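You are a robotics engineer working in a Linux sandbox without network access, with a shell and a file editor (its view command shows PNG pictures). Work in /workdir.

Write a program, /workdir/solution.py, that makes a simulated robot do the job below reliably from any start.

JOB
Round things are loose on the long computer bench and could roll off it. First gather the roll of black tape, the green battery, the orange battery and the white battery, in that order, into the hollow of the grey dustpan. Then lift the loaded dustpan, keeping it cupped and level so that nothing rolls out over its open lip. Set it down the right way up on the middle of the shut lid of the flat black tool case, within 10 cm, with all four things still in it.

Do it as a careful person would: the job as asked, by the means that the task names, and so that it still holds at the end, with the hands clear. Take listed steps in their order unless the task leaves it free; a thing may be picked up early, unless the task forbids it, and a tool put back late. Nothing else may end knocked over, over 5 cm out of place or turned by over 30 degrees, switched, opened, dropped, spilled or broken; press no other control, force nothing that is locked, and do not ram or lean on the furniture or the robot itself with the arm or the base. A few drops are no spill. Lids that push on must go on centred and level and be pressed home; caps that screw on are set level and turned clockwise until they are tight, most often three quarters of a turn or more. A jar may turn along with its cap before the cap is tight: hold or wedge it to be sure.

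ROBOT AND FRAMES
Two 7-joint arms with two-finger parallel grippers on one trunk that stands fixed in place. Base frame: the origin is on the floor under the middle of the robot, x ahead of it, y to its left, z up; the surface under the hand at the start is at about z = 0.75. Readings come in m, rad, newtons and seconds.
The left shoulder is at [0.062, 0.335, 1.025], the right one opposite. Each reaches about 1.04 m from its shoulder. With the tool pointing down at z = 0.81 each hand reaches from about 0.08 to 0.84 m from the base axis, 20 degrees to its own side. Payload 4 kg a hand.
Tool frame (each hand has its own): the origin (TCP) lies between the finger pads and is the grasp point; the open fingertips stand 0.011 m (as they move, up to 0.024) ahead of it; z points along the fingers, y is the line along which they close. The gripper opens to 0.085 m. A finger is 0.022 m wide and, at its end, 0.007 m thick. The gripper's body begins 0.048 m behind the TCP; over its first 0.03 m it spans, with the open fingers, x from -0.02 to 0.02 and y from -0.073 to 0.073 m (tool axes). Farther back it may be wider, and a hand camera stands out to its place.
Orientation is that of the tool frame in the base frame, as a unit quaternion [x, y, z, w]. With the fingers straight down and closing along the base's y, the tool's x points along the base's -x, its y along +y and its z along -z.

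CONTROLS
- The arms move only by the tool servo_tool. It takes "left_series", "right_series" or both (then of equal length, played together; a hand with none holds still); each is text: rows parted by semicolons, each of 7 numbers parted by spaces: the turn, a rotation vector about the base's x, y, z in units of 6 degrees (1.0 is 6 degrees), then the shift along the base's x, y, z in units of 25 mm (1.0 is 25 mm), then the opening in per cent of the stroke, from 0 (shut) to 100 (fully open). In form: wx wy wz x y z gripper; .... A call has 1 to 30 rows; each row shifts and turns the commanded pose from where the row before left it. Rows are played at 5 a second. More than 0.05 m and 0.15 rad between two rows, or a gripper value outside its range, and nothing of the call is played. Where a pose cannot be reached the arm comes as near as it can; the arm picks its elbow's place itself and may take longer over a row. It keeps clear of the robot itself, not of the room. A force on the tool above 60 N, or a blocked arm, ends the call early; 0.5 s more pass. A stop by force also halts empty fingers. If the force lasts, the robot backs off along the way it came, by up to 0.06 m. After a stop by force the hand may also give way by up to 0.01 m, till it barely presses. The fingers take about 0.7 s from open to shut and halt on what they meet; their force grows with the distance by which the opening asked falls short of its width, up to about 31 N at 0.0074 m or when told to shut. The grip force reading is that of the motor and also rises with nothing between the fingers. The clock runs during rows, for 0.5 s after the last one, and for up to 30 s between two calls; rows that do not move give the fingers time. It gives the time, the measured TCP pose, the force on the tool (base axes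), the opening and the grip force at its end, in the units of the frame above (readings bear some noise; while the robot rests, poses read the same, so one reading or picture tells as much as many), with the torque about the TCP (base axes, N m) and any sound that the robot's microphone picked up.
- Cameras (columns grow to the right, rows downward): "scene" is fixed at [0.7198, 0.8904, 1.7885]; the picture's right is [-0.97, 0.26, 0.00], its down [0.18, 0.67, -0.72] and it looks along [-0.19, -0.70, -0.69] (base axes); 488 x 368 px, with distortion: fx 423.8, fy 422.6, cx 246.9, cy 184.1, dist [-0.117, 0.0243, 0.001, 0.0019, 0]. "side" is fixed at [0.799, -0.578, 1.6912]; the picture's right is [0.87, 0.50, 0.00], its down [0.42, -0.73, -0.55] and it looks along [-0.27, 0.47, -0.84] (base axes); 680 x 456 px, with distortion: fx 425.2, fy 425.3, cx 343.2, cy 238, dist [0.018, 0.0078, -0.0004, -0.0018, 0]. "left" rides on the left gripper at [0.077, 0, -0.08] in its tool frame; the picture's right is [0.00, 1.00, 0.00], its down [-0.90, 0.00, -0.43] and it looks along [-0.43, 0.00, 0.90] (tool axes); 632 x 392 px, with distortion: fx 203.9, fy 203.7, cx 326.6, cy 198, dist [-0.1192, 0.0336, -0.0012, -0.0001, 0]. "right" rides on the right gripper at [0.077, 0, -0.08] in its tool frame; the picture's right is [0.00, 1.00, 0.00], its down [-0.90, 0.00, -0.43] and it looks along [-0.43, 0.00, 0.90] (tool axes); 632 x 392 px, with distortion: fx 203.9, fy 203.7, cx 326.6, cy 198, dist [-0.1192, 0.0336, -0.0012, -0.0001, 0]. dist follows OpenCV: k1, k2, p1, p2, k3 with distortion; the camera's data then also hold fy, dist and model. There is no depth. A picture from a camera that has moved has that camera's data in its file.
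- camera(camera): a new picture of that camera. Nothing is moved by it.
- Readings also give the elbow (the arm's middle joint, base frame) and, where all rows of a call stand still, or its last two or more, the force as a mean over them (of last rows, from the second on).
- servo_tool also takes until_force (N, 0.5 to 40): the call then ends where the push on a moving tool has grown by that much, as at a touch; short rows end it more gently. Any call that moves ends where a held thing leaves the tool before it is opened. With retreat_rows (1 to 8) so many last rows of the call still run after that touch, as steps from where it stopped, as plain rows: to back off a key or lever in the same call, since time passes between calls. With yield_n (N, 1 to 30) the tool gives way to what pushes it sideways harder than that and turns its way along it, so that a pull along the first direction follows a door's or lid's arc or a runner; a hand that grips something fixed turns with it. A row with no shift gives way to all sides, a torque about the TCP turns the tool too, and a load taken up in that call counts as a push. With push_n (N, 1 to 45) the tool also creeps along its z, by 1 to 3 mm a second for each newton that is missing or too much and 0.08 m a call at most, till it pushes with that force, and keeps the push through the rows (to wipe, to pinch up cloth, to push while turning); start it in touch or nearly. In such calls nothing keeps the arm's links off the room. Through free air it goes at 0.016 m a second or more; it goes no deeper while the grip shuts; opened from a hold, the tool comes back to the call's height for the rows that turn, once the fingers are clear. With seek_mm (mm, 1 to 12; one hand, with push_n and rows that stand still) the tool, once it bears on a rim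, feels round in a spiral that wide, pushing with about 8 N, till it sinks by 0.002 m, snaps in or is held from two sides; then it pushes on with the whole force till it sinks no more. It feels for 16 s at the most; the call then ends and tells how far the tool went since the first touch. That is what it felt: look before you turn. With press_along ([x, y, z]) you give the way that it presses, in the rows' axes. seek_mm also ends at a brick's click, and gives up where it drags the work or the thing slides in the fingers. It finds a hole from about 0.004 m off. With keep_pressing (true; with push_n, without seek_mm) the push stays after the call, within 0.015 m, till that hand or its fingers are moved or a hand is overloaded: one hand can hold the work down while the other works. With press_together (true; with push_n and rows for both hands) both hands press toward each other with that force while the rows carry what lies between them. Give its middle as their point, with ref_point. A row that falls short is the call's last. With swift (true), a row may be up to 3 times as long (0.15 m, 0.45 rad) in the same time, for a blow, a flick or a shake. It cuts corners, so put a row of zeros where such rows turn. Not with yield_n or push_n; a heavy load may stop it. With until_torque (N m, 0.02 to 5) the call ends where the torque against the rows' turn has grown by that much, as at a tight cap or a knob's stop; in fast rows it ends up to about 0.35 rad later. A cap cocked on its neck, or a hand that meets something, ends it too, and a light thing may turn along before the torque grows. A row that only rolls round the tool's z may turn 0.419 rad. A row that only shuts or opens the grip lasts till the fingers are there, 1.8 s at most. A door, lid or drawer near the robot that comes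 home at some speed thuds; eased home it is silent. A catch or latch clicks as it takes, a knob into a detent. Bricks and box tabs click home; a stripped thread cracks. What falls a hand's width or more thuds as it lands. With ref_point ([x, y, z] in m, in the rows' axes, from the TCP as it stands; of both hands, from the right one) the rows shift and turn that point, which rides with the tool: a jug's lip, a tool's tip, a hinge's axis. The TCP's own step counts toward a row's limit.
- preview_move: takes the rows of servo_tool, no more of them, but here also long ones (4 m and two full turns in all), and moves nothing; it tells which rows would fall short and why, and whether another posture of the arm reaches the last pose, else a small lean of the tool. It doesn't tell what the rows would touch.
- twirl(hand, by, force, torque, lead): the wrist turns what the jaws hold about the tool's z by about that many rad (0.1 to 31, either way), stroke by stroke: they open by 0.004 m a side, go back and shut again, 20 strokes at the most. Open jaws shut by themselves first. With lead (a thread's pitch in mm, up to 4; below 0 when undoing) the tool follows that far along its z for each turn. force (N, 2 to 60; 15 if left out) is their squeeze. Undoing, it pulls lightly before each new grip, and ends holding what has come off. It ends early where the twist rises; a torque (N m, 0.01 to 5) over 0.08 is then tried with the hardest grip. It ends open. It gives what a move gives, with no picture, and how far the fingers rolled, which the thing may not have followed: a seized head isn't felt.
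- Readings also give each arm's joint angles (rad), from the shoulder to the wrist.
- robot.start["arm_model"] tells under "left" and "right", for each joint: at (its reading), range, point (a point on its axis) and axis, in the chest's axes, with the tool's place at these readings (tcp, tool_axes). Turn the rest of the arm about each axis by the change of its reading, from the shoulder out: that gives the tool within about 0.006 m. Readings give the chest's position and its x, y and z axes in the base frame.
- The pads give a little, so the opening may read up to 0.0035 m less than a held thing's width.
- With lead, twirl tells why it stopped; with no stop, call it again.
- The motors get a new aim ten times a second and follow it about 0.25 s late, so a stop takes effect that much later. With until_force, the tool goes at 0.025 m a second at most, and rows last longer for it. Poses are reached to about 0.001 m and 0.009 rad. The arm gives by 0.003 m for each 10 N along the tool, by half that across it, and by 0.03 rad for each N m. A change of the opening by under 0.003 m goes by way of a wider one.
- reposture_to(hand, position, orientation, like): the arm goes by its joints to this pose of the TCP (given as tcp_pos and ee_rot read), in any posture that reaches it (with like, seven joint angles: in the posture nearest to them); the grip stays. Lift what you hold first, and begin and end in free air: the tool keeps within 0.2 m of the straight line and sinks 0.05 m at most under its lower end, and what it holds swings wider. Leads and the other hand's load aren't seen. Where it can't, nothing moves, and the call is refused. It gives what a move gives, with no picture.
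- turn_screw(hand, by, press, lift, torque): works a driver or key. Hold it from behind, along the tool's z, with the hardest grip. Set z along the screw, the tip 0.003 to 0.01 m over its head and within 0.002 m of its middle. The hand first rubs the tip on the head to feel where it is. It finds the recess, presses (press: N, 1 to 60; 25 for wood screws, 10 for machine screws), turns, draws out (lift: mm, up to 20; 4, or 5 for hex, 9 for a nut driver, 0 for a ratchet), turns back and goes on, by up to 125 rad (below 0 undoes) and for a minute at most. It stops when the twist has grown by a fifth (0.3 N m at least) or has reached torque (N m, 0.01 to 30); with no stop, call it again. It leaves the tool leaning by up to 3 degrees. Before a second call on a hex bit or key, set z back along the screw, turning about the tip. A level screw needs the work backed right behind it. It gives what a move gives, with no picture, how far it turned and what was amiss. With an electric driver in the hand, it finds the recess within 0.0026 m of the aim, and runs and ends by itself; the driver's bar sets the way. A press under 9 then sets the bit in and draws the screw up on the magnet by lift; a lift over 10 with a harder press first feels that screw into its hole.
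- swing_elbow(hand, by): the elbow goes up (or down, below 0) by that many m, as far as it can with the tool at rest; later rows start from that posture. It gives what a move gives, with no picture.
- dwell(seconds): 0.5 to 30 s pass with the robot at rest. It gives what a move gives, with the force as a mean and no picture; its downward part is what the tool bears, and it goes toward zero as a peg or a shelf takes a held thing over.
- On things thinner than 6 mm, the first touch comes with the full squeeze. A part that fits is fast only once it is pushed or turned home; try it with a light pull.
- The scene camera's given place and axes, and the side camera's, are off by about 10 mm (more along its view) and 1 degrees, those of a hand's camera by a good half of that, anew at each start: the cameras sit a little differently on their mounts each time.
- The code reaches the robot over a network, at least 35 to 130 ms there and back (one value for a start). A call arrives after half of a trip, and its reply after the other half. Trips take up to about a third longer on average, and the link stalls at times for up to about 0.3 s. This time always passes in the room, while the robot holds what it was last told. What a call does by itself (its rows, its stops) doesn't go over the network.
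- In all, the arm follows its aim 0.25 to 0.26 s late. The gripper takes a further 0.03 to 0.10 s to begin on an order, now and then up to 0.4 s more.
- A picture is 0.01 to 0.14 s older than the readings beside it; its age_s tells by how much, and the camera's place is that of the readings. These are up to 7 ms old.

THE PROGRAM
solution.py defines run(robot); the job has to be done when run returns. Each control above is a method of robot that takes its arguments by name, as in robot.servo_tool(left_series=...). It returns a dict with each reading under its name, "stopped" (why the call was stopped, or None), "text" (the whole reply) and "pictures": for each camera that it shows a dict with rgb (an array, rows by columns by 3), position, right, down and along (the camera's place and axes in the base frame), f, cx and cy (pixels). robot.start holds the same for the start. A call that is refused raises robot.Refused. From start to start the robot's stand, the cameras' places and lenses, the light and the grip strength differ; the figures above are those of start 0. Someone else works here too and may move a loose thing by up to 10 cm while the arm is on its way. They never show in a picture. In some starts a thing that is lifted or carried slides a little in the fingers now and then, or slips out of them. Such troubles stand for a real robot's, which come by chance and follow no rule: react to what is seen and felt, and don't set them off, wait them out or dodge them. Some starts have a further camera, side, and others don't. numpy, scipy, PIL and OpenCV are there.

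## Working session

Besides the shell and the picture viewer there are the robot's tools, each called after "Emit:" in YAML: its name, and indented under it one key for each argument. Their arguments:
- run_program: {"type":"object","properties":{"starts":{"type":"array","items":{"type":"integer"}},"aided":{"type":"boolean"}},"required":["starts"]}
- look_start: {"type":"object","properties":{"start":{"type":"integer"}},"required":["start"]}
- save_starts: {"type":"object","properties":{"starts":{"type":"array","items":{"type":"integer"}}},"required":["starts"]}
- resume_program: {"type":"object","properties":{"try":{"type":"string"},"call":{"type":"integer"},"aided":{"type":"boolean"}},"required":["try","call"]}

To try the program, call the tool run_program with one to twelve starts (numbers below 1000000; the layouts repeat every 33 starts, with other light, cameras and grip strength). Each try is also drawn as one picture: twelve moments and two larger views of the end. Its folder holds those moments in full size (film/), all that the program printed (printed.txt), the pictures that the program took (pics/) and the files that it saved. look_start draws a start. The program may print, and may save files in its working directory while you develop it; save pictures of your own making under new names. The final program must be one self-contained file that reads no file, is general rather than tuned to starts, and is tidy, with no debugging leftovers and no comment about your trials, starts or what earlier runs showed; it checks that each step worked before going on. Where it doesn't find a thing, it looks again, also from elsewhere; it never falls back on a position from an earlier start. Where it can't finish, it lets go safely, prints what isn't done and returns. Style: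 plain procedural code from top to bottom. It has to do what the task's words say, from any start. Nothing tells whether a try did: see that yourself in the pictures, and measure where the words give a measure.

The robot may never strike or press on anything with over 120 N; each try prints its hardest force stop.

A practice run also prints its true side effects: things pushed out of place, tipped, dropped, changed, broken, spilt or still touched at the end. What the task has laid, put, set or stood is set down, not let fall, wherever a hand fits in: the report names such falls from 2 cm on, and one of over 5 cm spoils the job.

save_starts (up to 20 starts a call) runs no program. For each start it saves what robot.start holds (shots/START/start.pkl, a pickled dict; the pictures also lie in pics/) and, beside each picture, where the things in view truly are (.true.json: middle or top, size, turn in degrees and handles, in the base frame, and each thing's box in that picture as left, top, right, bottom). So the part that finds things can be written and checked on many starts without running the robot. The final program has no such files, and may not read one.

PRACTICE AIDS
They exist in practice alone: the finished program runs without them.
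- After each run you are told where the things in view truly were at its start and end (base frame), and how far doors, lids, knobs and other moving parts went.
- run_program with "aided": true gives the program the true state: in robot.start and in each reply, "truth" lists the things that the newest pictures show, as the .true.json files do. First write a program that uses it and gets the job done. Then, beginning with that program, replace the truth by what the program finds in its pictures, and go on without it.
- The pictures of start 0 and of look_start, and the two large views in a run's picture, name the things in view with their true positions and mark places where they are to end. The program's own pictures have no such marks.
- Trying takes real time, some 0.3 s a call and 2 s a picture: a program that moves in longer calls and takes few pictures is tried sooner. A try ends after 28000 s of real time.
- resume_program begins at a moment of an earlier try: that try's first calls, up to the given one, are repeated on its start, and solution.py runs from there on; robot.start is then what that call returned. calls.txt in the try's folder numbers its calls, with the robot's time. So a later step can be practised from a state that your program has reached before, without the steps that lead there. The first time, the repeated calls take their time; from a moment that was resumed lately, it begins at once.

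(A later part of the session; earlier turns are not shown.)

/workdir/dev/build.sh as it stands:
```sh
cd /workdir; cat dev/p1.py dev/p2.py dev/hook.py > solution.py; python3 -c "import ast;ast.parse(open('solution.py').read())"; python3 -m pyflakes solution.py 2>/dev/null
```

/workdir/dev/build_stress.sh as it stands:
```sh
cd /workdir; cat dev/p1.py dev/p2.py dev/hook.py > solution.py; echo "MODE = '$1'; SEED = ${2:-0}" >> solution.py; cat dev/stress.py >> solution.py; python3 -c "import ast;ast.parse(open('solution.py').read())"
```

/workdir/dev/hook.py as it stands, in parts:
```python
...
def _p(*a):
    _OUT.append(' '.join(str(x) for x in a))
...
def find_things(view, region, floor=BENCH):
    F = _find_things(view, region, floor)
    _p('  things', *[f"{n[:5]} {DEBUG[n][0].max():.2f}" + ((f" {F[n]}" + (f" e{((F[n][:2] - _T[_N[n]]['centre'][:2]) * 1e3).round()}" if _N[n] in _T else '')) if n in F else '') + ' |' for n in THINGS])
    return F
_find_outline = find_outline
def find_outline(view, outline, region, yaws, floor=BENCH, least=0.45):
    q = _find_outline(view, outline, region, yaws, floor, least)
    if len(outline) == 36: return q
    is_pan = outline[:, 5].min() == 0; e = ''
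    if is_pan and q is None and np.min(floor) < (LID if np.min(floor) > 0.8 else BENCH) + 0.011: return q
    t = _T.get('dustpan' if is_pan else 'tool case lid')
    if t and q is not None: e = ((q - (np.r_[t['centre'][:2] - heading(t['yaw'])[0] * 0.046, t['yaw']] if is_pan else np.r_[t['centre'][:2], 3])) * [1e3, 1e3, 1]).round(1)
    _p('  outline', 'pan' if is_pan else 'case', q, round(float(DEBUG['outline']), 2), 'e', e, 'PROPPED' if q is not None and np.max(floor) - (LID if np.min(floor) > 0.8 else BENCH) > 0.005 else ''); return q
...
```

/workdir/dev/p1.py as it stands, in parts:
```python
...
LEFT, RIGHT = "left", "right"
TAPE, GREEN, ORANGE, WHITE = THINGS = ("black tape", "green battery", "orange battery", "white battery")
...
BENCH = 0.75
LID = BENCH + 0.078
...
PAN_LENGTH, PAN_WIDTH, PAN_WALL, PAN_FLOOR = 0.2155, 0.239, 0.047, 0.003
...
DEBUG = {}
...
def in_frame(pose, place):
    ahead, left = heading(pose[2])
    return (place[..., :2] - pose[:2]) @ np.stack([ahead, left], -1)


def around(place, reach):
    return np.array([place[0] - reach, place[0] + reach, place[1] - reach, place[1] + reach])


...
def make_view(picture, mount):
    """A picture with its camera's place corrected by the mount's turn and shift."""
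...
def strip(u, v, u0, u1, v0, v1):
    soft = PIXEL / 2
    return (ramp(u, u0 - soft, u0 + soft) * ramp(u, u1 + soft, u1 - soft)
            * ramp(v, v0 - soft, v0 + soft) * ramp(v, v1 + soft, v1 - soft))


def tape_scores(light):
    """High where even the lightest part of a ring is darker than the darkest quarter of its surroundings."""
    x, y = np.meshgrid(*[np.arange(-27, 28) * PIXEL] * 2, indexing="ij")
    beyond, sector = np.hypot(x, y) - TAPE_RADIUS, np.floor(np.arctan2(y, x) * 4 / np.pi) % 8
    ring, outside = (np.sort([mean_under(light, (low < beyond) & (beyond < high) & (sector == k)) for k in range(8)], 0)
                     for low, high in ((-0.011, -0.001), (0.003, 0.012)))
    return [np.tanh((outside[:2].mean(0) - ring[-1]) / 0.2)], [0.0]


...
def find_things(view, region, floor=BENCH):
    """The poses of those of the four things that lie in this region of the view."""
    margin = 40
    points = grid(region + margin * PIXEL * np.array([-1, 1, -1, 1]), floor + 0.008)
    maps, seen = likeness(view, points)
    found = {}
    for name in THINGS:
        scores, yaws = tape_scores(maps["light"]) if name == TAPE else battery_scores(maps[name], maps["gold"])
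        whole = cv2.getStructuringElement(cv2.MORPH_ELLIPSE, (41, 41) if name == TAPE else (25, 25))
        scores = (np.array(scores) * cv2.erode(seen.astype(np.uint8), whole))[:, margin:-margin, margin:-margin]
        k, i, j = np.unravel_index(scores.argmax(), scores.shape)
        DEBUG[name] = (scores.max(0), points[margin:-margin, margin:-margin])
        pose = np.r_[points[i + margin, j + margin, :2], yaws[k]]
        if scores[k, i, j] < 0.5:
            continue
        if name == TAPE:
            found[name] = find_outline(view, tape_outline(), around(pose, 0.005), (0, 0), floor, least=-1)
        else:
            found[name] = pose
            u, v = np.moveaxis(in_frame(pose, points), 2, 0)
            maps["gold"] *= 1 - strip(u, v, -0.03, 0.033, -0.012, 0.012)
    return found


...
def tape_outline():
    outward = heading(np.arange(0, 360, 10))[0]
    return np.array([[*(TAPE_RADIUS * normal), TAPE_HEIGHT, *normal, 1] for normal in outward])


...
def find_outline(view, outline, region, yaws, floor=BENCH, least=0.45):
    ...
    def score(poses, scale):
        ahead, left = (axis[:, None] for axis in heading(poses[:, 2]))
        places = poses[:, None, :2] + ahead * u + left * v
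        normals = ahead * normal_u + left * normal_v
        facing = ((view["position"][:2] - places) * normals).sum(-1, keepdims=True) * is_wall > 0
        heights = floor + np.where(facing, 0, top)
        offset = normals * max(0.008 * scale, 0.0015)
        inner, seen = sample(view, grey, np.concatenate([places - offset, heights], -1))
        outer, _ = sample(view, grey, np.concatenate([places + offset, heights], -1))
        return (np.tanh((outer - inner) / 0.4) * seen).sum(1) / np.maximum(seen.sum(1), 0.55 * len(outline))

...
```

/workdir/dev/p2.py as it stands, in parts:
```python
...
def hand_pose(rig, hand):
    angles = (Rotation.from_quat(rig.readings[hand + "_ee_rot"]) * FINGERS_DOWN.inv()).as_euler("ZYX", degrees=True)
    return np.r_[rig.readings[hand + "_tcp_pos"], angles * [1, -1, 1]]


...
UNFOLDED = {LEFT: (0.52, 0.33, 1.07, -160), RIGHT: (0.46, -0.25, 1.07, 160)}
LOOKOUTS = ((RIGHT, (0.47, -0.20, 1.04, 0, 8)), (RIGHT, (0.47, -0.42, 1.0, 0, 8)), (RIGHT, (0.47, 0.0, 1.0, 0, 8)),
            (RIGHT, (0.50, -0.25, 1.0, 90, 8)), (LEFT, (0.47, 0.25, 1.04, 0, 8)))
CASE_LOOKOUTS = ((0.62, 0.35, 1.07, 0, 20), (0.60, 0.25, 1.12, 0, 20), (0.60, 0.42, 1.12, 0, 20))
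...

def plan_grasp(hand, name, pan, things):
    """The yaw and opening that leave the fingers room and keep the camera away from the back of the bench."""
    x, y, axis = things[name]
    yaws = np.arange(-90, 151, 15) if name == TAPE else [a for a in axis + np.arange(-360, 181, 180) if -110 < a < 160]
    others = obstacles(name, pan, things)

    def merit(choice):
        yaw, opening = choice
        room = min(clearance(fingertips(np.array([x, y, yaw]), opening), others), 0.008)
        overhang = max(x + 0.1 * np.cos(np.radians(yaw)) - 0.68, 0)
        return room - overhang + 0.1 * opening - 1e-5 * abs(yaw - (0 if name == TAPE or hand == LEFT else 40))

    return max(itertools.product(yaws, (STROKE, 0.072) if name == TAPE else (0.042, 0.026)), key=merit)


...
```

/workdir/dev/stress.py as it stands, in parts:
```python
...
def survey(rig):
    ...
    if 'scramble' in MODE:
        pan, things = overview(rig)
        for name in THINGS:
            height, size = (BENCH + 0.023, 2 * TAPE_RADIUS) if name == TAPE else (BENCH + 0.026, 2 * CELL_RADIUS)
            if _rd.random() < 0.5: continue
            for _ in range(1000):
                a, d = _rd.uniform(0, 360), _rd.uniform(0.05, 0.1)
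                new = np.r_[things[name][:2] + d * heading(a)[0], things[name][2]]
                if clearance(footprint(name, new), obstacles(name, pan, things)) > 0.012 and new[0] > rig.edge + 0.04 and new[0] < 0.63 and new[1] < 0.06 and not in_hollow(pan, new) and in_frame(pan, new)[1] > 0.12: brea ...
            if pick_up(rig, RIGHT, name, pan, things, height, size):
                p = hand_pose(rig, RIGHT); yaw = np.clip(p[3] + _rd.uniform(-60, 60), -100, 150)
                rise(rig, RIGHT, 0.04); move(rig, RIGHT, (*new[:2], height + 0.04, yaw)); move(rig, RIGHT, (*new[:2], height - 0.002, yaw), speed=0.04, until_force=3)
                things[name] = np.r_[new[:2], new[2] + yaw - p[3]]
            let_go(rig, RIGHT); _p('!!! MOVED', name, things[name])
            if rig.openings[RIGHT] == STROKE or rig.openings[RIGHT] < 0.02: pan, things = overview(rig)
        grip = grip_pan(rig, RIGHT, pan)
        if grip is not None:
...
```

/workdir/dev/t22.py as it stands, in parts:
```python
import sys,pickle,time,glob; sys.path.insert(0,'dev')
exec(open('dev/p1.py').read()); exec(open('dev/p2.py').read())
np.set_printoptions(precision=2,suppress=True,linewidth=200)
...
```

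```bash
cd /workdir && python3 - <<'EOF'
s=open('dev/p1.py').read()
def rep(a,b):
    global s
    assert s.count(a)==1,(s.count(a),a)
    s=s.replace(a,b)
rep('darker than the darkest quarter of its surroundings','darker than the darker parts of its surroundings')
rep('(outside[:2].mean(0) - ring[-1]) / 0.2)','(outside[:3].mean(0) - ring[-1]) / 0.3)')
rep('''            found[name] = find_outline(view, tape_outline(), around(pose, 0.005), (0, 0), floor, least=-1)
        else:
            found[name] = pose
            u, v = np.moveaxis(in_frame(pose, points), 2, 0)
            maps["gold"] *= 1 - strip(u, v, -0.03, 0.033, -0.012, 0.012)
''','''            pose = find_outline(view, tape_outline(), around(pose, 0.005), (0, 0), floor, least=0.6, contrast=0.15)
        else:
            u, v = np.moveaxis(in_frame(pose, points), 2, 0)
            maps["gold"] *= 1 - strip(u, v, -0.03, 0.033, -0.012, 0.012)
        if pose is not None:
            found[name] = pose
''')
rep('floor=BENCH, least=0.45):\n    """The pose at which','floor=BENCH, least=0.45, contrast=0.4):\n    """The pose at which')
rep('np.tanh((outer - inner) / 0.4)','np.tanh((outer - inner) / contrast)')
open('dev/p1.py','w').write(s)
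s=open('dev/p2.py').read()
rep('''LOOKOUTS = ((RIGHT, (0.47, -0.20, 1.04, 0, 8)), (RIGHT, (0.47, -0.42, 1.0, 0, 8)), (RIGHT, (0.47, 0.0, 1.0, 0, 8)),
            (RIGHT, (0.50, -0.25, 1.0, 90, 8)), (LEFT, (0.47, 0.25, 1.04, 0, 8)))''','''LOOKOUTS = ((RIGHT, (0.47, -0.20, 1.04, 0, 8)), (RIGHT, (0.42, -0.42, 1.02, 0, 8)), (RIGHT, (0.42, 0.0, 1.02, 0, 8)),
            (RIGHT, (0.50, -0.25, 1.0, 90, 8)), (LEFT, (0.44, 0.25, 1.04, 0, 8)))''')
rep('''def plan_grasp(hand, name, pan, things):
    """The yaw and opening that leave the fingers room and keep the camera away from the back of the bench."""''','''def plan_grasp(rig, hand, name, pan, things):
    """The yaw and opening that leave the fingers room and keep the camera over the clear front of the bench."""''')
rep('''        overhang = max(x + 0.1 * np.cos(np.radians(yaw)) - 0.68, 0)
''','''        camera = x + 0.1 * np.cos(np.radians(yaw))
        overhang = max(camera - 0.68, rig.edge - camera, 0)
''')
s=s.replace('plan_grasp(hand, name','plan_grasp(rig, hand, name')
open('dev/p2.py','w').write(s)
h=open('dev/hook.py').read()
h=h.replace("floor=BENCH, least=0.45):\n    q = _find_outline(view, outline, region, yaws, floor, least)\n    if len(outline) == 36: return q","floor=BENCH, least=0.45, contrast=0.4):\n    q = _find_outline(view, outline, region, yaws, floor, least, contrast)\n    if len(outline) == 36: _p('  outline tape', q, round(float(DEBUG['outline']), 2), 'e'); return q")
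open('dev/hook.py','w').write(h)
EOF
cat > dev/t24.py <<'EOF'
import sys,pickle,time,glob; sys.path.insert(0,'dev')
exec(open('dev/p1.py').read()); exec(open('dev/p2.py').read())
np.set_printoptions(precision=2,suppress=True,linewidth=200)
THINGS=(TAPE,); R=[]
for f in sorted(glob.glob('runs/0[01][023489]_*/log.pkl')):
    if f[5:8] in('002','003','004') or '012_start34' in f: continue
    for i,l in enumerate(pickle.load(open(f,'rb'))):
        i=l.get('i',i)
        if not l['tag'].startswith(('pick_up','overview','check','inspect')): continue
        t=[t for t in l['truth'] or [] if t['name']=='insulating tape' and 'centre' in t]; t=t[0] if t else None
        pose=hand_pose(SimpleNamespace(readings=l['state']),l['cam']); view=make_view(l['pic'],l['mount']); yy=pose[1]
        region,floor={'p':(around(pose,0.07),BENCH),'o':(np.array([0.346,0.7,yy-.35,yy+.4]),BENCH),'c':(around((0.79,yy),0.12),LID+PAN_FLOOR),'i':(around((0.79,yy),0.12),LID+PAN_FLOOR)}[l['tag'][0]]
        DEBUG['outline']=np.nan; F=find_things(view,region,floor); c=np.array(t['centre'][:2] if t else [9,9])
        there=region[0]<c[0]<region[1] and region[2]<c[1]<region[3]; e=np.linalg.norm(F[TAPE][:2]-c)*1e3 if F else np.nan
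        R.append((DEBUG[TAPE][0].max(),DEBUG['outline'],e,f[5:-8],i,l['tag'][:5]))
        if (there and not F) or e>8: print('!',np.array(R[-1][:3]),*R[-1][3:],c,pose[:4])
G=[r for r in R if r[2]<8]
for k in (0,1):
    for r in sorted(G,key=lambda r:r[k])[:4]: print('low',np.array(r[:3]),*r[3:])
print('close errors',np.sort([r[2] for r in G if r[5][0]=='p'])[::-1][:8])
EOF
python3 dev/t24.py; sed -n '/PIC 25/,/PIC 28/p' runs/013_start38/log.txt | cut -c1-215
```

```text
! [0.73 0.98 9.53] 010_start28 45 overv [0.51 0.07] [ 0.47 -0.2   1.04  0.11]
! [ 0. nan nan] 010_start28 48 overv [0.51 0.07] [ 0.5  -0.25  1.   89.6 ]
! [0.09  nan  nan] 013_start35 23 overv [0.38 0.03] [ 0.47 -0.2   1.04 -0.01]
! [0.24  nan  nan] 013_start35 25 overv [0.38 0.03] [ 0.47 -0.    1.    0.01]
! [0.18  nan  nan] 013_start35 26 overv [0.38 0.03] [ 0.5  -0.25  1.   90.07]
! [  0.61   0.62 340.06] 013_start35 27 overv [0.38 0.03] [0.47 0.25 1.04 0.12]
! [0.72 0.98 8.63] 013_start37 52 overv [0.51 0.12] [ 0.47 -0.2   1.04 -0.11]
! [ 0.67  0.97 11.6 ] 013_start40 50 overv [0.51 0.12] [ 0.47 -0.2   1.04  0.36]
! [0.24  nan  nan] 013_start41 22 overv [0.38 0.04] [ 0.47 -0.2   1.04 -0.1 ]
! [0.53 0.46  nan] 013_start41 24 overv [0.38 0.04] [ 0.47 -0.    1.   -0.02]
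low [0.62 0.85 1.57] 013_start38 33 overv
low [0.64 0.83 2.22] 013_start39 47 overv
low [0.65 0.89 1.46] 009_start18 21 overv
low [0.69 0.89 1.6 ] 008_start13 24 overv
low [0.77 0.79 3.58] 009_start27 43 check
low [0.79 0.8  1.36] 012_start36 73 inspe
low [0.64 0.83 2.22] 013_start39 47 overv
low [0.82 0.83 2.64] 009_start21 36 overv
close errors [2.25 2.18 2.14 2.12 2.06 2.01 2.   1.99]
PIC 25 right pick_up<fetch<do_job<run<run<<modu pan [0.456, -0.392, 0.782] -1.0 tilt 0 [0.75, 0.814]
  things black 0.99 [ 0.434 -0.027  0.25 ] e[1. 1.] | green 0.00 | orang 0.07 | white 0.21 |
184 r pick_up [ 0.434 -0.027  0.823 15.     0.     0.   ] True e [ 0.4 -0.3  0.1  0.2  0.   0.2] F [0.1, 0.1, 0.1] M [-0.02, 0.02, 0.0] w 0.0847  
186 r pick_up [ 0.434 -0.027  0.773 15.     0.     0.   ] True e [ 0.9  0.  -0.4 -0.4 -0.1  0.2] F [-0.2, -0.1, 0.5] M [0.02, -0.01, 0.02] w 0.0847  
  fingers 0 0.0556 31.6 [-0.7, -0.3, -0.1] 
189 r put_in_pan [ 0.434 -0.027  0.822 14.591  0.     0.   ] True e [ 0.1  0.1 -1.   0.   0.1 -0.2] F [-0.2, 0.6, -0.8] M [-0.01, 0.02, -0.03] w 0.0556  
193 r put_in_pan [ 0.563 -0.221  0.822 14.591  0.     0.   ] True e [-0.5  1.4  1.2  0.  -0.  -0.2] F [-0.9, 0.7, 0.1] M [0.03, 0.01, 0.03] w 0.0556  
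194 r put_in_pan [ 0.563 -0.221  0.822 -0.6    0.     0.   ] True e [ 0.1 -1.4 -0.3  0.1 -0.1  0.2] F [0.3, -0.1, -0.2] M [0.05, 0.03, 0.02] w 0.0552  
197 r put_in_pan [ 0.551 -0.406  0.822 -0.6    0.     0.   ] True e [-0.   1.1 -1.1  0.1  0.1 -0.1] F [0.1, 0.0, 0.0] M [-0.03, -0.01, 0.01] w 0.0549  
199 r put_in_pan [ 0.471 -0.405  0.822 -0.6    0.     0.   ] True e [-0.1 -2.7  0.8 -0.3 -0.2  0.1] F [0.3, -1.1, 0.5] M [0.03, 0.06, -0.03] w 0.0549  
PIC 26 right put_in_pan<fetch<do_job<run<run<<m pan [0.456, -0.392, 0.782] -1.0 tilt 0 [0.75, 0.814]
  outline pan [ 0.411 -0.39  -1.   ] 0.71 e [ 0.7  0.9 -0. ] 
200 r put_in_pan [ 0.47  -0.406  0.822 -1.     0.     0.   ] True e [-0.2  0.3  0.1  0.3 -0.1  0.1] F [0.0, 0.1, -1.5] M [0.01, 0.01, 0.01] w 0.0549  
202 r put_in_pan [ 0.47  -0.406  0.77  -1.     0.     0.   ] False e [ 0.9  0.8 17.4 -0.1  0.2 -0.1] F [0.1, -0.4, -0.2] M [-0.01, 0.03, -0.01] w 0.0549 STOP stopped in row 8 (right hand): the force on the tool chan
203 r let_go [ 0.471 -0.406  0.774 -1.146  0.23  -0.112] False e [ 0.   0.1 13.3  0.   0.   0. ] F [-0.2, -0.7, 0.5] M [-0.01, 0.01, -0.02] w 0.0549 STOP stopped in row 2 (right hand): the force on the tool changed 
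  fingers 0.066 0.0656 0.0 [0.3, 0.2, -0.1] 
205 r let_go [ 0.471 -0.405  0.867 -1.146  0.23  -0.112] True e [-1.4  0.   1.2  0.   0.1  0. ] F [0.2, -0.2, -0.3] M [-0.01, -0.04, 0.0] w 0.0656  
208 r overview [ 0.47 -0.2   1.04  0.    8.    0.  ] True e [ 2.1  1.6 -0.7  0.  -0.3 -0.1] F [-0.8, 0.2, 0.7] M [0.0, -0.02, -0.04] w 0.0656  
PIC 27 right overview<do_job<run<run<<module> pan [0.456, -0.392, 0.782] -1.0 tilt 0 [0.75, 0.814]
  outline pan [ 0.411 -0.39  -0.8  ] 0.65 e [1.4 1.5 0.2] 
  things black 0.90 [ 0.472 -0.406 -7.9  ] e[-0. -0.] | green 0.71 [  0.476  -0.147 246.   ] e[0. 1.] | orang 0.79 [  0.449   0.056 270.   ] e[0. 4.] | white 0.76 [  0.58   -0.097 258.   ] e[-0.  2.] |
219 r pick_up [ 0.476 -0.147  0.86  66.     0.     0.   ] True e [-2.3 -1.1 -1.   0.2  0.1  0.2] F [0.5, 0.2, 1.2] M [-0.01, 0.01, -0.01] w 0.0416  
PIC 28 right pick_up<fetch<do_job<run<run<<modu pan [0.456, -0.392, 0.782] -1.0 tilt 0 [0.75, 0.814]
```

```bash
cd /workdir && sed -i 's/least=0.6, contrast=0.15/least=0.68, contrast=0.15/' dev/p1.py && sed -i "s/new\[0\] > rig.edge + 0.04 and/new[0] > rig.edge + 0.033 and/" dev/stress.py && sh dev/build_stress.sh "scramble small" 2; rm -f runs/00[2-6]_*/log.pkl; du -sh runs
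```

```text
1.4G	runs
```

Emit:
run_program:
  starts: [35,41,42,43,44,45]
  aided: true

```text
start 35: the program ran to its end; ended at 556 s after 255 calls; force stops 0; side effects: none; picture: runs/014_start35/film.png
truly, at the start (base frame, m): insulating tape middle [0.43, 0.05, 0.759], turned -90.0 degrees; dustpan top [0.48, -0.341, 0.755], turned 0.0 degrees; green cell middle [0.406, -0.115, 0.757], turned -10.0 degrees; orange cell middle [0.521, -0.004, 0.757], turned -20.0 degrees; white cell middle [0.533, -0.112, 0.757], turned 30.0 degrees; dustpan middle [0.442, -0.341, 0.782], turned 0.0 degrees; tool case lid middle [0.792, 0.365, 0.811], turned to -0.0 degrees (shut 0.0, open 100.0); monitor middle [0.781, -0.352, 0.942], turned -95.0 degrees; cable plug middle [0.457, 0.158, 0.754], turned -55.0 degrees; thin data cable middle [0.531, 0.228, 0.752]; strap buckle middle [0.642, 0.238, 0.757], turned -66.0 degrees; red meter probe middle [0.679, 0.094, 0.757], turned 125.0 degrees; black meter probe middle [0.695, -0.204, 0.757], turned 145.0 degrees
truly, at the end (base frame, m): insulating tape middle [0.769, 0.338, 0.841], turned -108.0 degrees; dustpan top [0.792, 0.356, 0.833], turned 0.0 degrees; green cell middle [0.769, 0.288, 0.839], turned -91.0 degrees; orange cell middle [0.771, 0.464, 0.839], turned -90.0 degrees; white cell middle [0.771, 0.436, 0.839], turned -89.0 degrees; dustpan middle [0.754, 0.356, 0.86], turned 0.0 degrees; tool case lid middle [0.792, 0.365, 0.811], turned to -0.0 degrees (shut 0.0, open 100.0); black tool case middle [0.779, 0.364, 0.771], turned -87.0 degrees; strap buckle middle [0.642, 0.238, 0.757], turned -66.0 degrees; blue card reader middle [0.78, 0.228, 0.77], turned -87.0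 degrees; mouse cord middle [0.623, 0.489, 0.753]; thin data cable middle [0.531, 0.228, 0.752]; mouse middle [0.482, 0.451, 0.768], turned -78.0 degrees; power bank middle [0.786, 0.143, 0.762], turned -85.0 degrees; red meter probe middle [0.679, 0.094, 0.757], turned 125.0 degrees; rear black meter probe middle [0.883, 0.156, 0.757], turned 89.0 degrees
truly, parts that move: tool case lid turns from 0 (shut) to 100 (open) degrees: -0 at the start, -0 to -0 on the way, -0 at the end; near yellow multimeter dial dial turns from 0 (shut) to 120 (open) degrees: 0 at the start, 0 to 0 on the way, 0 at the end; monitor power button slides from 0 (shut) to 3 (open) mm: -0 at the start, -0 to -0 on the way, -0 at the end; far yellow multimeter dial dial turns from 0 (shut) to 120 (open) degrees: 0 at the start, 0 to 0 on the way, 0 at the end
Done: the dustpan stands on the tool case with all four things in it.

start 41: the program ran to its end; ended at 422 s after 204 calls; force stops 0; side effects: none; picture: runs/014_start41/film.png
truly, at the start (base frame, m): insulating tape middle [0.43, 0.05, 0.759], turned -90.0 degrees; dustpan top [0.48, -0.341, 0.755], turned 0.0 degrees; green cell middle [0.406, -0.115, 0.757], turned -10.0 degrees; orange cell middle [0.521, -0.004, 0.757], turned -20.0 degrees; white cell middle [0.533, -0.112, 0.757], turned 30.0 degrees; dustpan middle [0.442, -0.341, 0.782], turned 0.0 degrees; tool case lid middle [0.792, 0.365, 0.811], turned to -0.0 degrees (shut 0.0, open 100.0); cable plug middle [0.457, 0.158, 0.754], turned -55.0 degrees; thin data cable middle [0.531, 0.228, 0.752]; monitor middle [0.781, -0.352, 0.942], turned -95.0 degrees; red meter probe middle [0.679, 0.094, 0.757], turned 125.0 degrees;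 strap buckle middle [0.642, 0.238, 0.757], turned -66.0 degrees; red test lead middle [0.678, -0.077, 0.757]; power bank middle [0.786, 0.143, 0.762], turned -85.0 degrees; blue card reader middle [0.78, 0.228, 0.77], turned -87.0 degrees; near yellow multimeter dial dial middle [0.792, -0.023, 0.793], turned to 0.0 degrees (shut 0.0, open 120.0)
truly, at the end (base frame, m): insulating tape middle [0.769, 0.342, 0.841], turned -105.0 degrees; dustpan top [0.791, 0.359, 0.833], turned 0.0 degrees; green cell middle [0.768, 0.305, 0.839], turned 89.0 degrees; orange cell middle [0.851, 0.471, 0.839], turned 89.0 degrees; white cell middle [0.769, 0.415, 0.839], turned -92.0 degrees; dustpan middle [0.753, 0.359, 0.86], turned 0.0 degrees; tool case lid middle [0.792, 0.365, 0.811], turned to -0.0 degrees (shut 0.0, open 100.0); black tool case middle [0.779, 0.364, 0.771], turned -87.0 degrees; strap buckle middle [0.642, 0.238, 0.757], turned -66.0 degrees; blue card reader middle [0.78, 0.228, 0.77], turned -87.0 degrees; mouse cord middle [0.623, 0.489, 0.753]; thin data cable middle [0.531, 0.228, 0.752]; mouse middle [0.482, 0.451, 0.768], turned -78.0 degrees; power bank middle [0.786, 0.143, 0.762], turned -85.0 degrees; red meter probe middle [0.679, 0.094, 0.757], turned 125.0 degrees; rear black meter probe middle [0.883, 0.156, 0.757], turned 89.0 degrees
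truly, parts that move: tool case lid turns from 0 (shut) to 100 (open) degrees: -0 at the start, -0 to -0 on the way, -0 at the end; near yellow multimeter dial dial turns from 0 (shut) to 120 (open) degrees: 0 at the start, 0 to 0 on the way, 0 at the end; monitor power button slides from 0 (shut) to 3 (open) mm: -0 at the start, -0 to -0 on the way, -0 at the end; far yellow multimeter dial dial turns from 0 (shut) to 120 (open) degrees: 0 at the start, 0 to 0 on the way, 0 at the end
Done: the dustpan stands on the tool case with all four things in it.

start 42: the program ran to its end; ended at 528 s after 251 calls; force stops 0; side effects: none; picture: runs/014_start42/film.png
truly, at the start (base frame, m): insulating tape middle [0.43, 0.0, 0.759], turned -90.0 degrees; dustpan top [0.48, -0.391, 0.755], turned 0.0 degrees; green cell middle [0.406, -0.165, 0.757], turned -10.0 degrees; orange cell middle [0.521, -0.054, 0.757], turned -20.0 degrees; white cell middle [0.533, -0.162, 0.757], turned 30.0 degrees; dustpan middle [0.442, -0.391, 0.782], turned 0.0 degrees; tool case lid middle [0.792, 0.315, 0.811], turned to -0.0 degrees (shut 0.0, open 100.0); monitor middle [0.781, -0.402, 0.942], turned -95.0 degrees; cable plug middle [0.457, 0.108, 0.754], turned -55.0 degrees; thin data cable middle [0.531, 0.178, 0.752]; monitor power button middle [0.707, -0.615, 0.841], slid to -0.0 (shut 0.0, open 0.003); strap buckle middle [0.642, 0.188, 0.757], turned -66.0 degrees; red meter probe middle [0.679, 0.044, 0.757], turned 125.0 degrees; red test lead middle [0.678, -0.127, 0.757]; black meter probe middle [0.695, -0.254, 0.757], turned 145.0 degrees; monitor cord middle [0.86, -0.36, 0.864]
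truly, at the end (base frame, m): insulating tape middle [0.767, 0.297, 0.841], turned -62.0 degrees; dustpan top [0.789, 0.311, 0.833], turned 0.0 degrees; green cell middle [0.844, 0.206, 0.839], turned 88.0 degrees; orange cell middle [0.764, 0.415, 0.839], turned -92.0 degrees; white cell middle [0.766, 0.371, 0.839], turned 90.0 degrees; dustpan middle [0.751, 0.311, 0.86], turned 0.0 degrees; tool case lid middle [0.792, 0.315, 0.811], turned to -0.0 degrees (shut 0.0, open 100.0); black tool case middle [0.779, 0.314, 0.771], turned -87.0 degrees; strap buckle middle [0.642, 0.188, 0.757], turned -66.0 degrees; blue card reader middle [0.78, 0.178, 0.77], turned -87.0 degrees; mouse cord middle [0.623, 0.439, 0.753]; thin data cable middle [0.531, 0.178, 0.752]; mouse middle [0.482, 0.401, 0.768], turned -78.0 degrees; power bank middle [0.786, 0.093, 0.762], turned -85.0 degrees; red meter probe middle [0.679, 0.044, 0.757], turned 125.0 degrees; rear black meter probe middle [0.883, 0.106, 0.757], turned 89.0 degrees
truly, parts that move: tool case lid turns from 0 (shut) to 100 (open) degrees: -0 at the start, -0 to -0 on the way, -0 at the end; monitor power button slides from 0 (shut) to 3 (open) mm: -0 at the start, -0 to -0 on the way, -0 at the end; near yellow multimeter dial dial turns from 0 (shut) to 120 (open) degrees: 0 at the start, 0 to 0 on the way, 0 at the end; far yellow multimeter dial dial turns from 0 (shut) to 120 (open) degrees: 0 at the start, 0 to 0 on the way, 0 at the end
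Done: the dustpan stands on the tool case with all four things in it.

start 43: the program ran to its end; ended at 439 s after 212 calls; force stops 0; side effects: insulating tape was let fall 4 cm into its place; picture: runs/014_start43/film.png
truly, at the start (base frame, m): insulating tape middle [0.43, 0.1, 0.759], turned -90.0 degrees; dustpan top [0.48, -0.291, 0.755], turned 0.0 degrees; green cell middle [0.406, -0.065, 0.757], turned -10.0 degrees; orange cell middle [0.521, 0.046, 0.757], turned -20.0 degrees; white cell middle [0.533, -0.062, 0.757], turned 30.0 degrees; dustpan middle [0.442, -0.291, 0.782], turned 0.0 degrees; tool case lid middle [0.792, 0.415, 0.811], turned to -0.0 degrees (shut 0.0, open 100.0); cable plug middle [0.457, 0.208, 0.754], turned -55.0 degrees; thin data cable middle [0.531, 0.278, 0.752]; monitor middle [0.781, -0.302, 0.942], turned -95.0 degrees; strap buckle middle [0.642, 0.288, 0.757], turned -66.0 degrees; red meter probe middle [0.679, 0.144, 0.757], turned 125.0 degrees; red test lead middle [0.678, -0.027, 0.757]; black meter probe middle [0.695, -0.154, 0.757], turned 145.0 degrees
truly, at the end (base frame, m): insulating tape middle [0.849, 0.477, 0.842], turned -63.0 degrees; dustpan top [0.79, 0.408, 0.833], turned 0.0 degrees; green cell middle [0.772, 0.4, 0.839], turned -90.0 degrees; orange cell middle [0.771, 0.519, 0.839], turned -85.0 degrees; white cell middle [0.77, 0.502, 0.839], turned 90.0 degrees; dustpan middle [0.752, 0.408, 0.86], turned 0.0 degrees; tool case lid middle [0.792, 0.415, 0.811], turned to -0.0 degrees (shut 0.0, open 100.0); black tool case middle [0.779, 0.414, 0.771], turned -87.0 degrees; strap buckle middle [0.642, 0.288, 0.757], turned -66.0 degrees; blue card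 reader middle [0.78, 0.278, 0.77], turned -87.0 degrees; mouse cord middle [0.623, 0.539, 0.753]; thin data cable middle [0.531, 0.278, 0.752]; mouse middle [0.482, 0.501, 0.768], turned -78.0 degrees; power bank middle [0.786, 0.193, 0.762], turned -85.0 degrees; red meter probe middle [0.679, 0.144, 0.757], turned 125.0 degrees; rear black meter probe middle [0.883, 0.206, 0.757], turned 89.0 degrees
truly, parts that move: tool case lid turns from 0 (shut) to 100 (open) degrees: -0 at the start, -0 to -0 on the way, -0 at the end; near yellow multimeter dial dial turns from 0 (shut) to 120 (open) degrees: 0 at the start, 0 to 0 on the way, 0 at the end; monitor power button slides from 0 (shut) to 3 (open) mm: -0 at the start, -0 to -0 on the way, -0 at the end; far yellow multimeter dial dial turns from 0 (shut) to 120 (open) degrees: 0 at the start, 0 to 0 on the way, 0 at the end
Done: the dustpan stands on the tool case with all four things in it.

start 44: the program ran to its end; ended at 841 s after 311 calls; force stops 0; side effects: none; picture: runs/014_start44/film.png
truly, at the start (base frame, m): insulating tape middle [0.43, 0.05, 0.759], turned -90.0 degrees; dustpan top [0.48, -0.341, 0.755], turned 0.0 degrees; green cell middle [0.406, -0.115, 0.757], turned -10.0 degrees; orange cell middle [0.521, -0.004, 0.757], turned -20.0 degrees; white cell middle [0.533, -0.112, 0.757], turned 30.0 degrees; dustpan middle [0.442, -0.341, 0.782], turned 0.0 degrees; tool case lid middle [0.792, 0.365, 0.811], turned to -0.0 degrees (shut 0.0, open 100.0); monitor middle [0.781, -0.352, 0.942], turned -95.0 degrees; cable plug middle [0.457, 0.158, 0.754], turned -55.0 degrees; thin data cable middle [0.531, 0.228, 0.752]; black meter probe middle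 [0.695, -0.204, 0.757], turned 145.0 degrees; strap buckle middle [0.642, 0.238, 0.757], turned -66.0 degrees; red meter probe middle [0.679, 0.094, 0.757], turned 125.0 degrees; red test lead middle [0.678, -0.077, 0.757]; monitor cord middle [0.86, -0.31, 0.864]; far yellow multimeter dial dial middle [0.805, -0.142, 0.793], turned to 0.0 degrees (shut 0.0, open 120.0)
truly, at the end (base frame, m): insulating tape middle [0.414, -0.415, 0.788], turned -83.0 degrees; dustpan top [0.424, -0.401, 0.778], turned 2.0 degrees; green cell middle [0.418, -0.459, 0.785], turned -59.0 degrees; orange cell middle [0.473, -0.511, 0.776], turned 90.0 degrees; white cell middle [0.483, -0.269, 0.757], turned 91.0 degrees; dustpan middle [0.391, -0.402, 0.811], turned 2.0 degrees; tool case lid middle [0.792, 0.365, 0.811], turned to -0.0 degrees (shut 0.0, open 100.0); mouse middle [0.482, 0.451, 0.768], turned -78.0 degrees; monitor middle [0.781, -0.352, 0.942], turned -95.0 degrees; mouse cord middle [0.623, 0.489, 0.753]; black meter probe middle [0.695, -0.204, 0.757], turned 145.0 degrees; school chair middle [0.49, -0.475, 0.426], turned -95.0 degrees; thin data cable middle [0.531, 0.228, 0.752]; monitor lead middle [0.819, -0.705, 0.771]; strap buckle middle [0.642, 0.238, 0.757], turned -66.0 degrees; monitor cord middle [0.86, -0.31, 0.864]
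truly, parts that move: tool case lid turns from 0 (shut) to 100 (open) degrees: -0 at the start, -0 to -0 on the way, -0 at the end; far yellow multimeter dial dial turns from 0 (shut) to 120 (open) degrees: 0 at the start, 0 to 0 on the way, 0 at the end; near yellow multimeter dial dial turns from 0 (shut) to 120 (open) degrees: 0 at the start, 0 to 0 on the way, 0 at the end; monitor power button slides from 0 (shut) to 3 (open) mm: -0 at the start, -0 to -0 on the way, -0 at the end
Stopped: too many attempts failed.
Not done: the orange battery is not known to be in the dustpan.
Not done: the white battery is not known to be in the dustpan.
Not done: the dustpan is not on the middle of the tool case.

start 45: the program ran to its end; ended at 520 s after 261 calls; force stops 0; side effects: insulating tape was let fall 4 cm into its place; picture: runs/014_start45/film.png
truly, at the start (base frame, m): insulating tape middle [0.43, 0.0, 0.759], turned -90.0 degrees; dustpan top [0.48, -0.391, 0.755], turned 0.0 degrees; green cell middle [0.406, -0.165, 0.757], turned -10.0 degrees; orange cell middle [0.521, -0.054, 0.757], turned -20.0 degrees; white cell middle [0.533, -0.162, 0.757], turned 30.0 degrees; dustpan middle [0.442, -0.391, 0.782], turned 0.0 degrees; tool case lid middle [0.792, 0.315, 0.811], turned to -0.0 degrees (shut 0.0, open 100.0); monitor middle [0.781, -0.402, 0.942], turned -95.0 degrees; cable plug middle [0.457, 0.108, 0.754], turned -55.0 degrees; thin data cable middle [0.531, 0.178, 0.752]; strap buckle middle [0.642, 0.188, 0.757], turned -66.0 degrees; black meter probe middle [0.695, -0.254, 0.757], turned 145.0 degrees; red meter probe middle [0.679, 0.044, 0.757], turned 125.0 degrees
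truly, at the end (base frame, m): insulating tape middle [0.834, 0.295, 0.842], turned -31.0 degrees; dustpan top [0.79, 0.311, 0.833], turned 0.0 degrees; green cell middle [0.771, 0.236, 0.839], turned -90.0 degrees; orange cell middle [0.768, 0.383, 0.839], turned -90.0 degrees; white cell middle [0.769, 0.352, 0.839], turned -90.0 degrees; dustpan middle [0.752, 0.311, 0.86], turned 0.0 degrees; tool case lid middle [0.792, 0.315, 0.811], turned to -0.0 degrees (shut 0.0, open 100.0); black tool case middle [0.779, 0.314, 0.771], turned -87.0 degrees; strap buckle middle [0.642, 0.188, 0.757], turned -66.0 degrees; blue card reader middle [0.78, 0.178, 0.77], turned -87.0 degrees; mouse cord middle [0.623, 0.439, 0.753]; thin data cable middle [0.531, 0.178, 0.752]; mouse middle [0.482, 0.401, 0.768], turned -78.0 degrees; power bank middle [0.786, 0.093, 0.762], turned -85.0 degrees; red meter probe middle [0.679, 0.044, 0.757], turned 125.0 degrees; rear black meter probe middle [0.883, 0.106, 0.757], turned 89.0 degrees
truly, parts that move: tool case lid turns from 0 (shut) to 100 (open) degrees: -0 at the start, -0 to -0 on the way, -0 at the end; near yellow multimeter dial dial turns from 0 (shut) to 120 (open) degrees: 0 at the start, 0 to 0 on the way, 0 at the end; monitor power button slides from 0 (shut) to 3 (open) mm: -0 at the start, -0 to -0 on the way, -0 at the end; far yellow multimeter dial dial turns from 0 (shut) to 120 (open) degrees: 0 at the start, 0 to 0 on the way, 0 at the end
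Done: the dustpan stands on the tool case with all four things in it.
```

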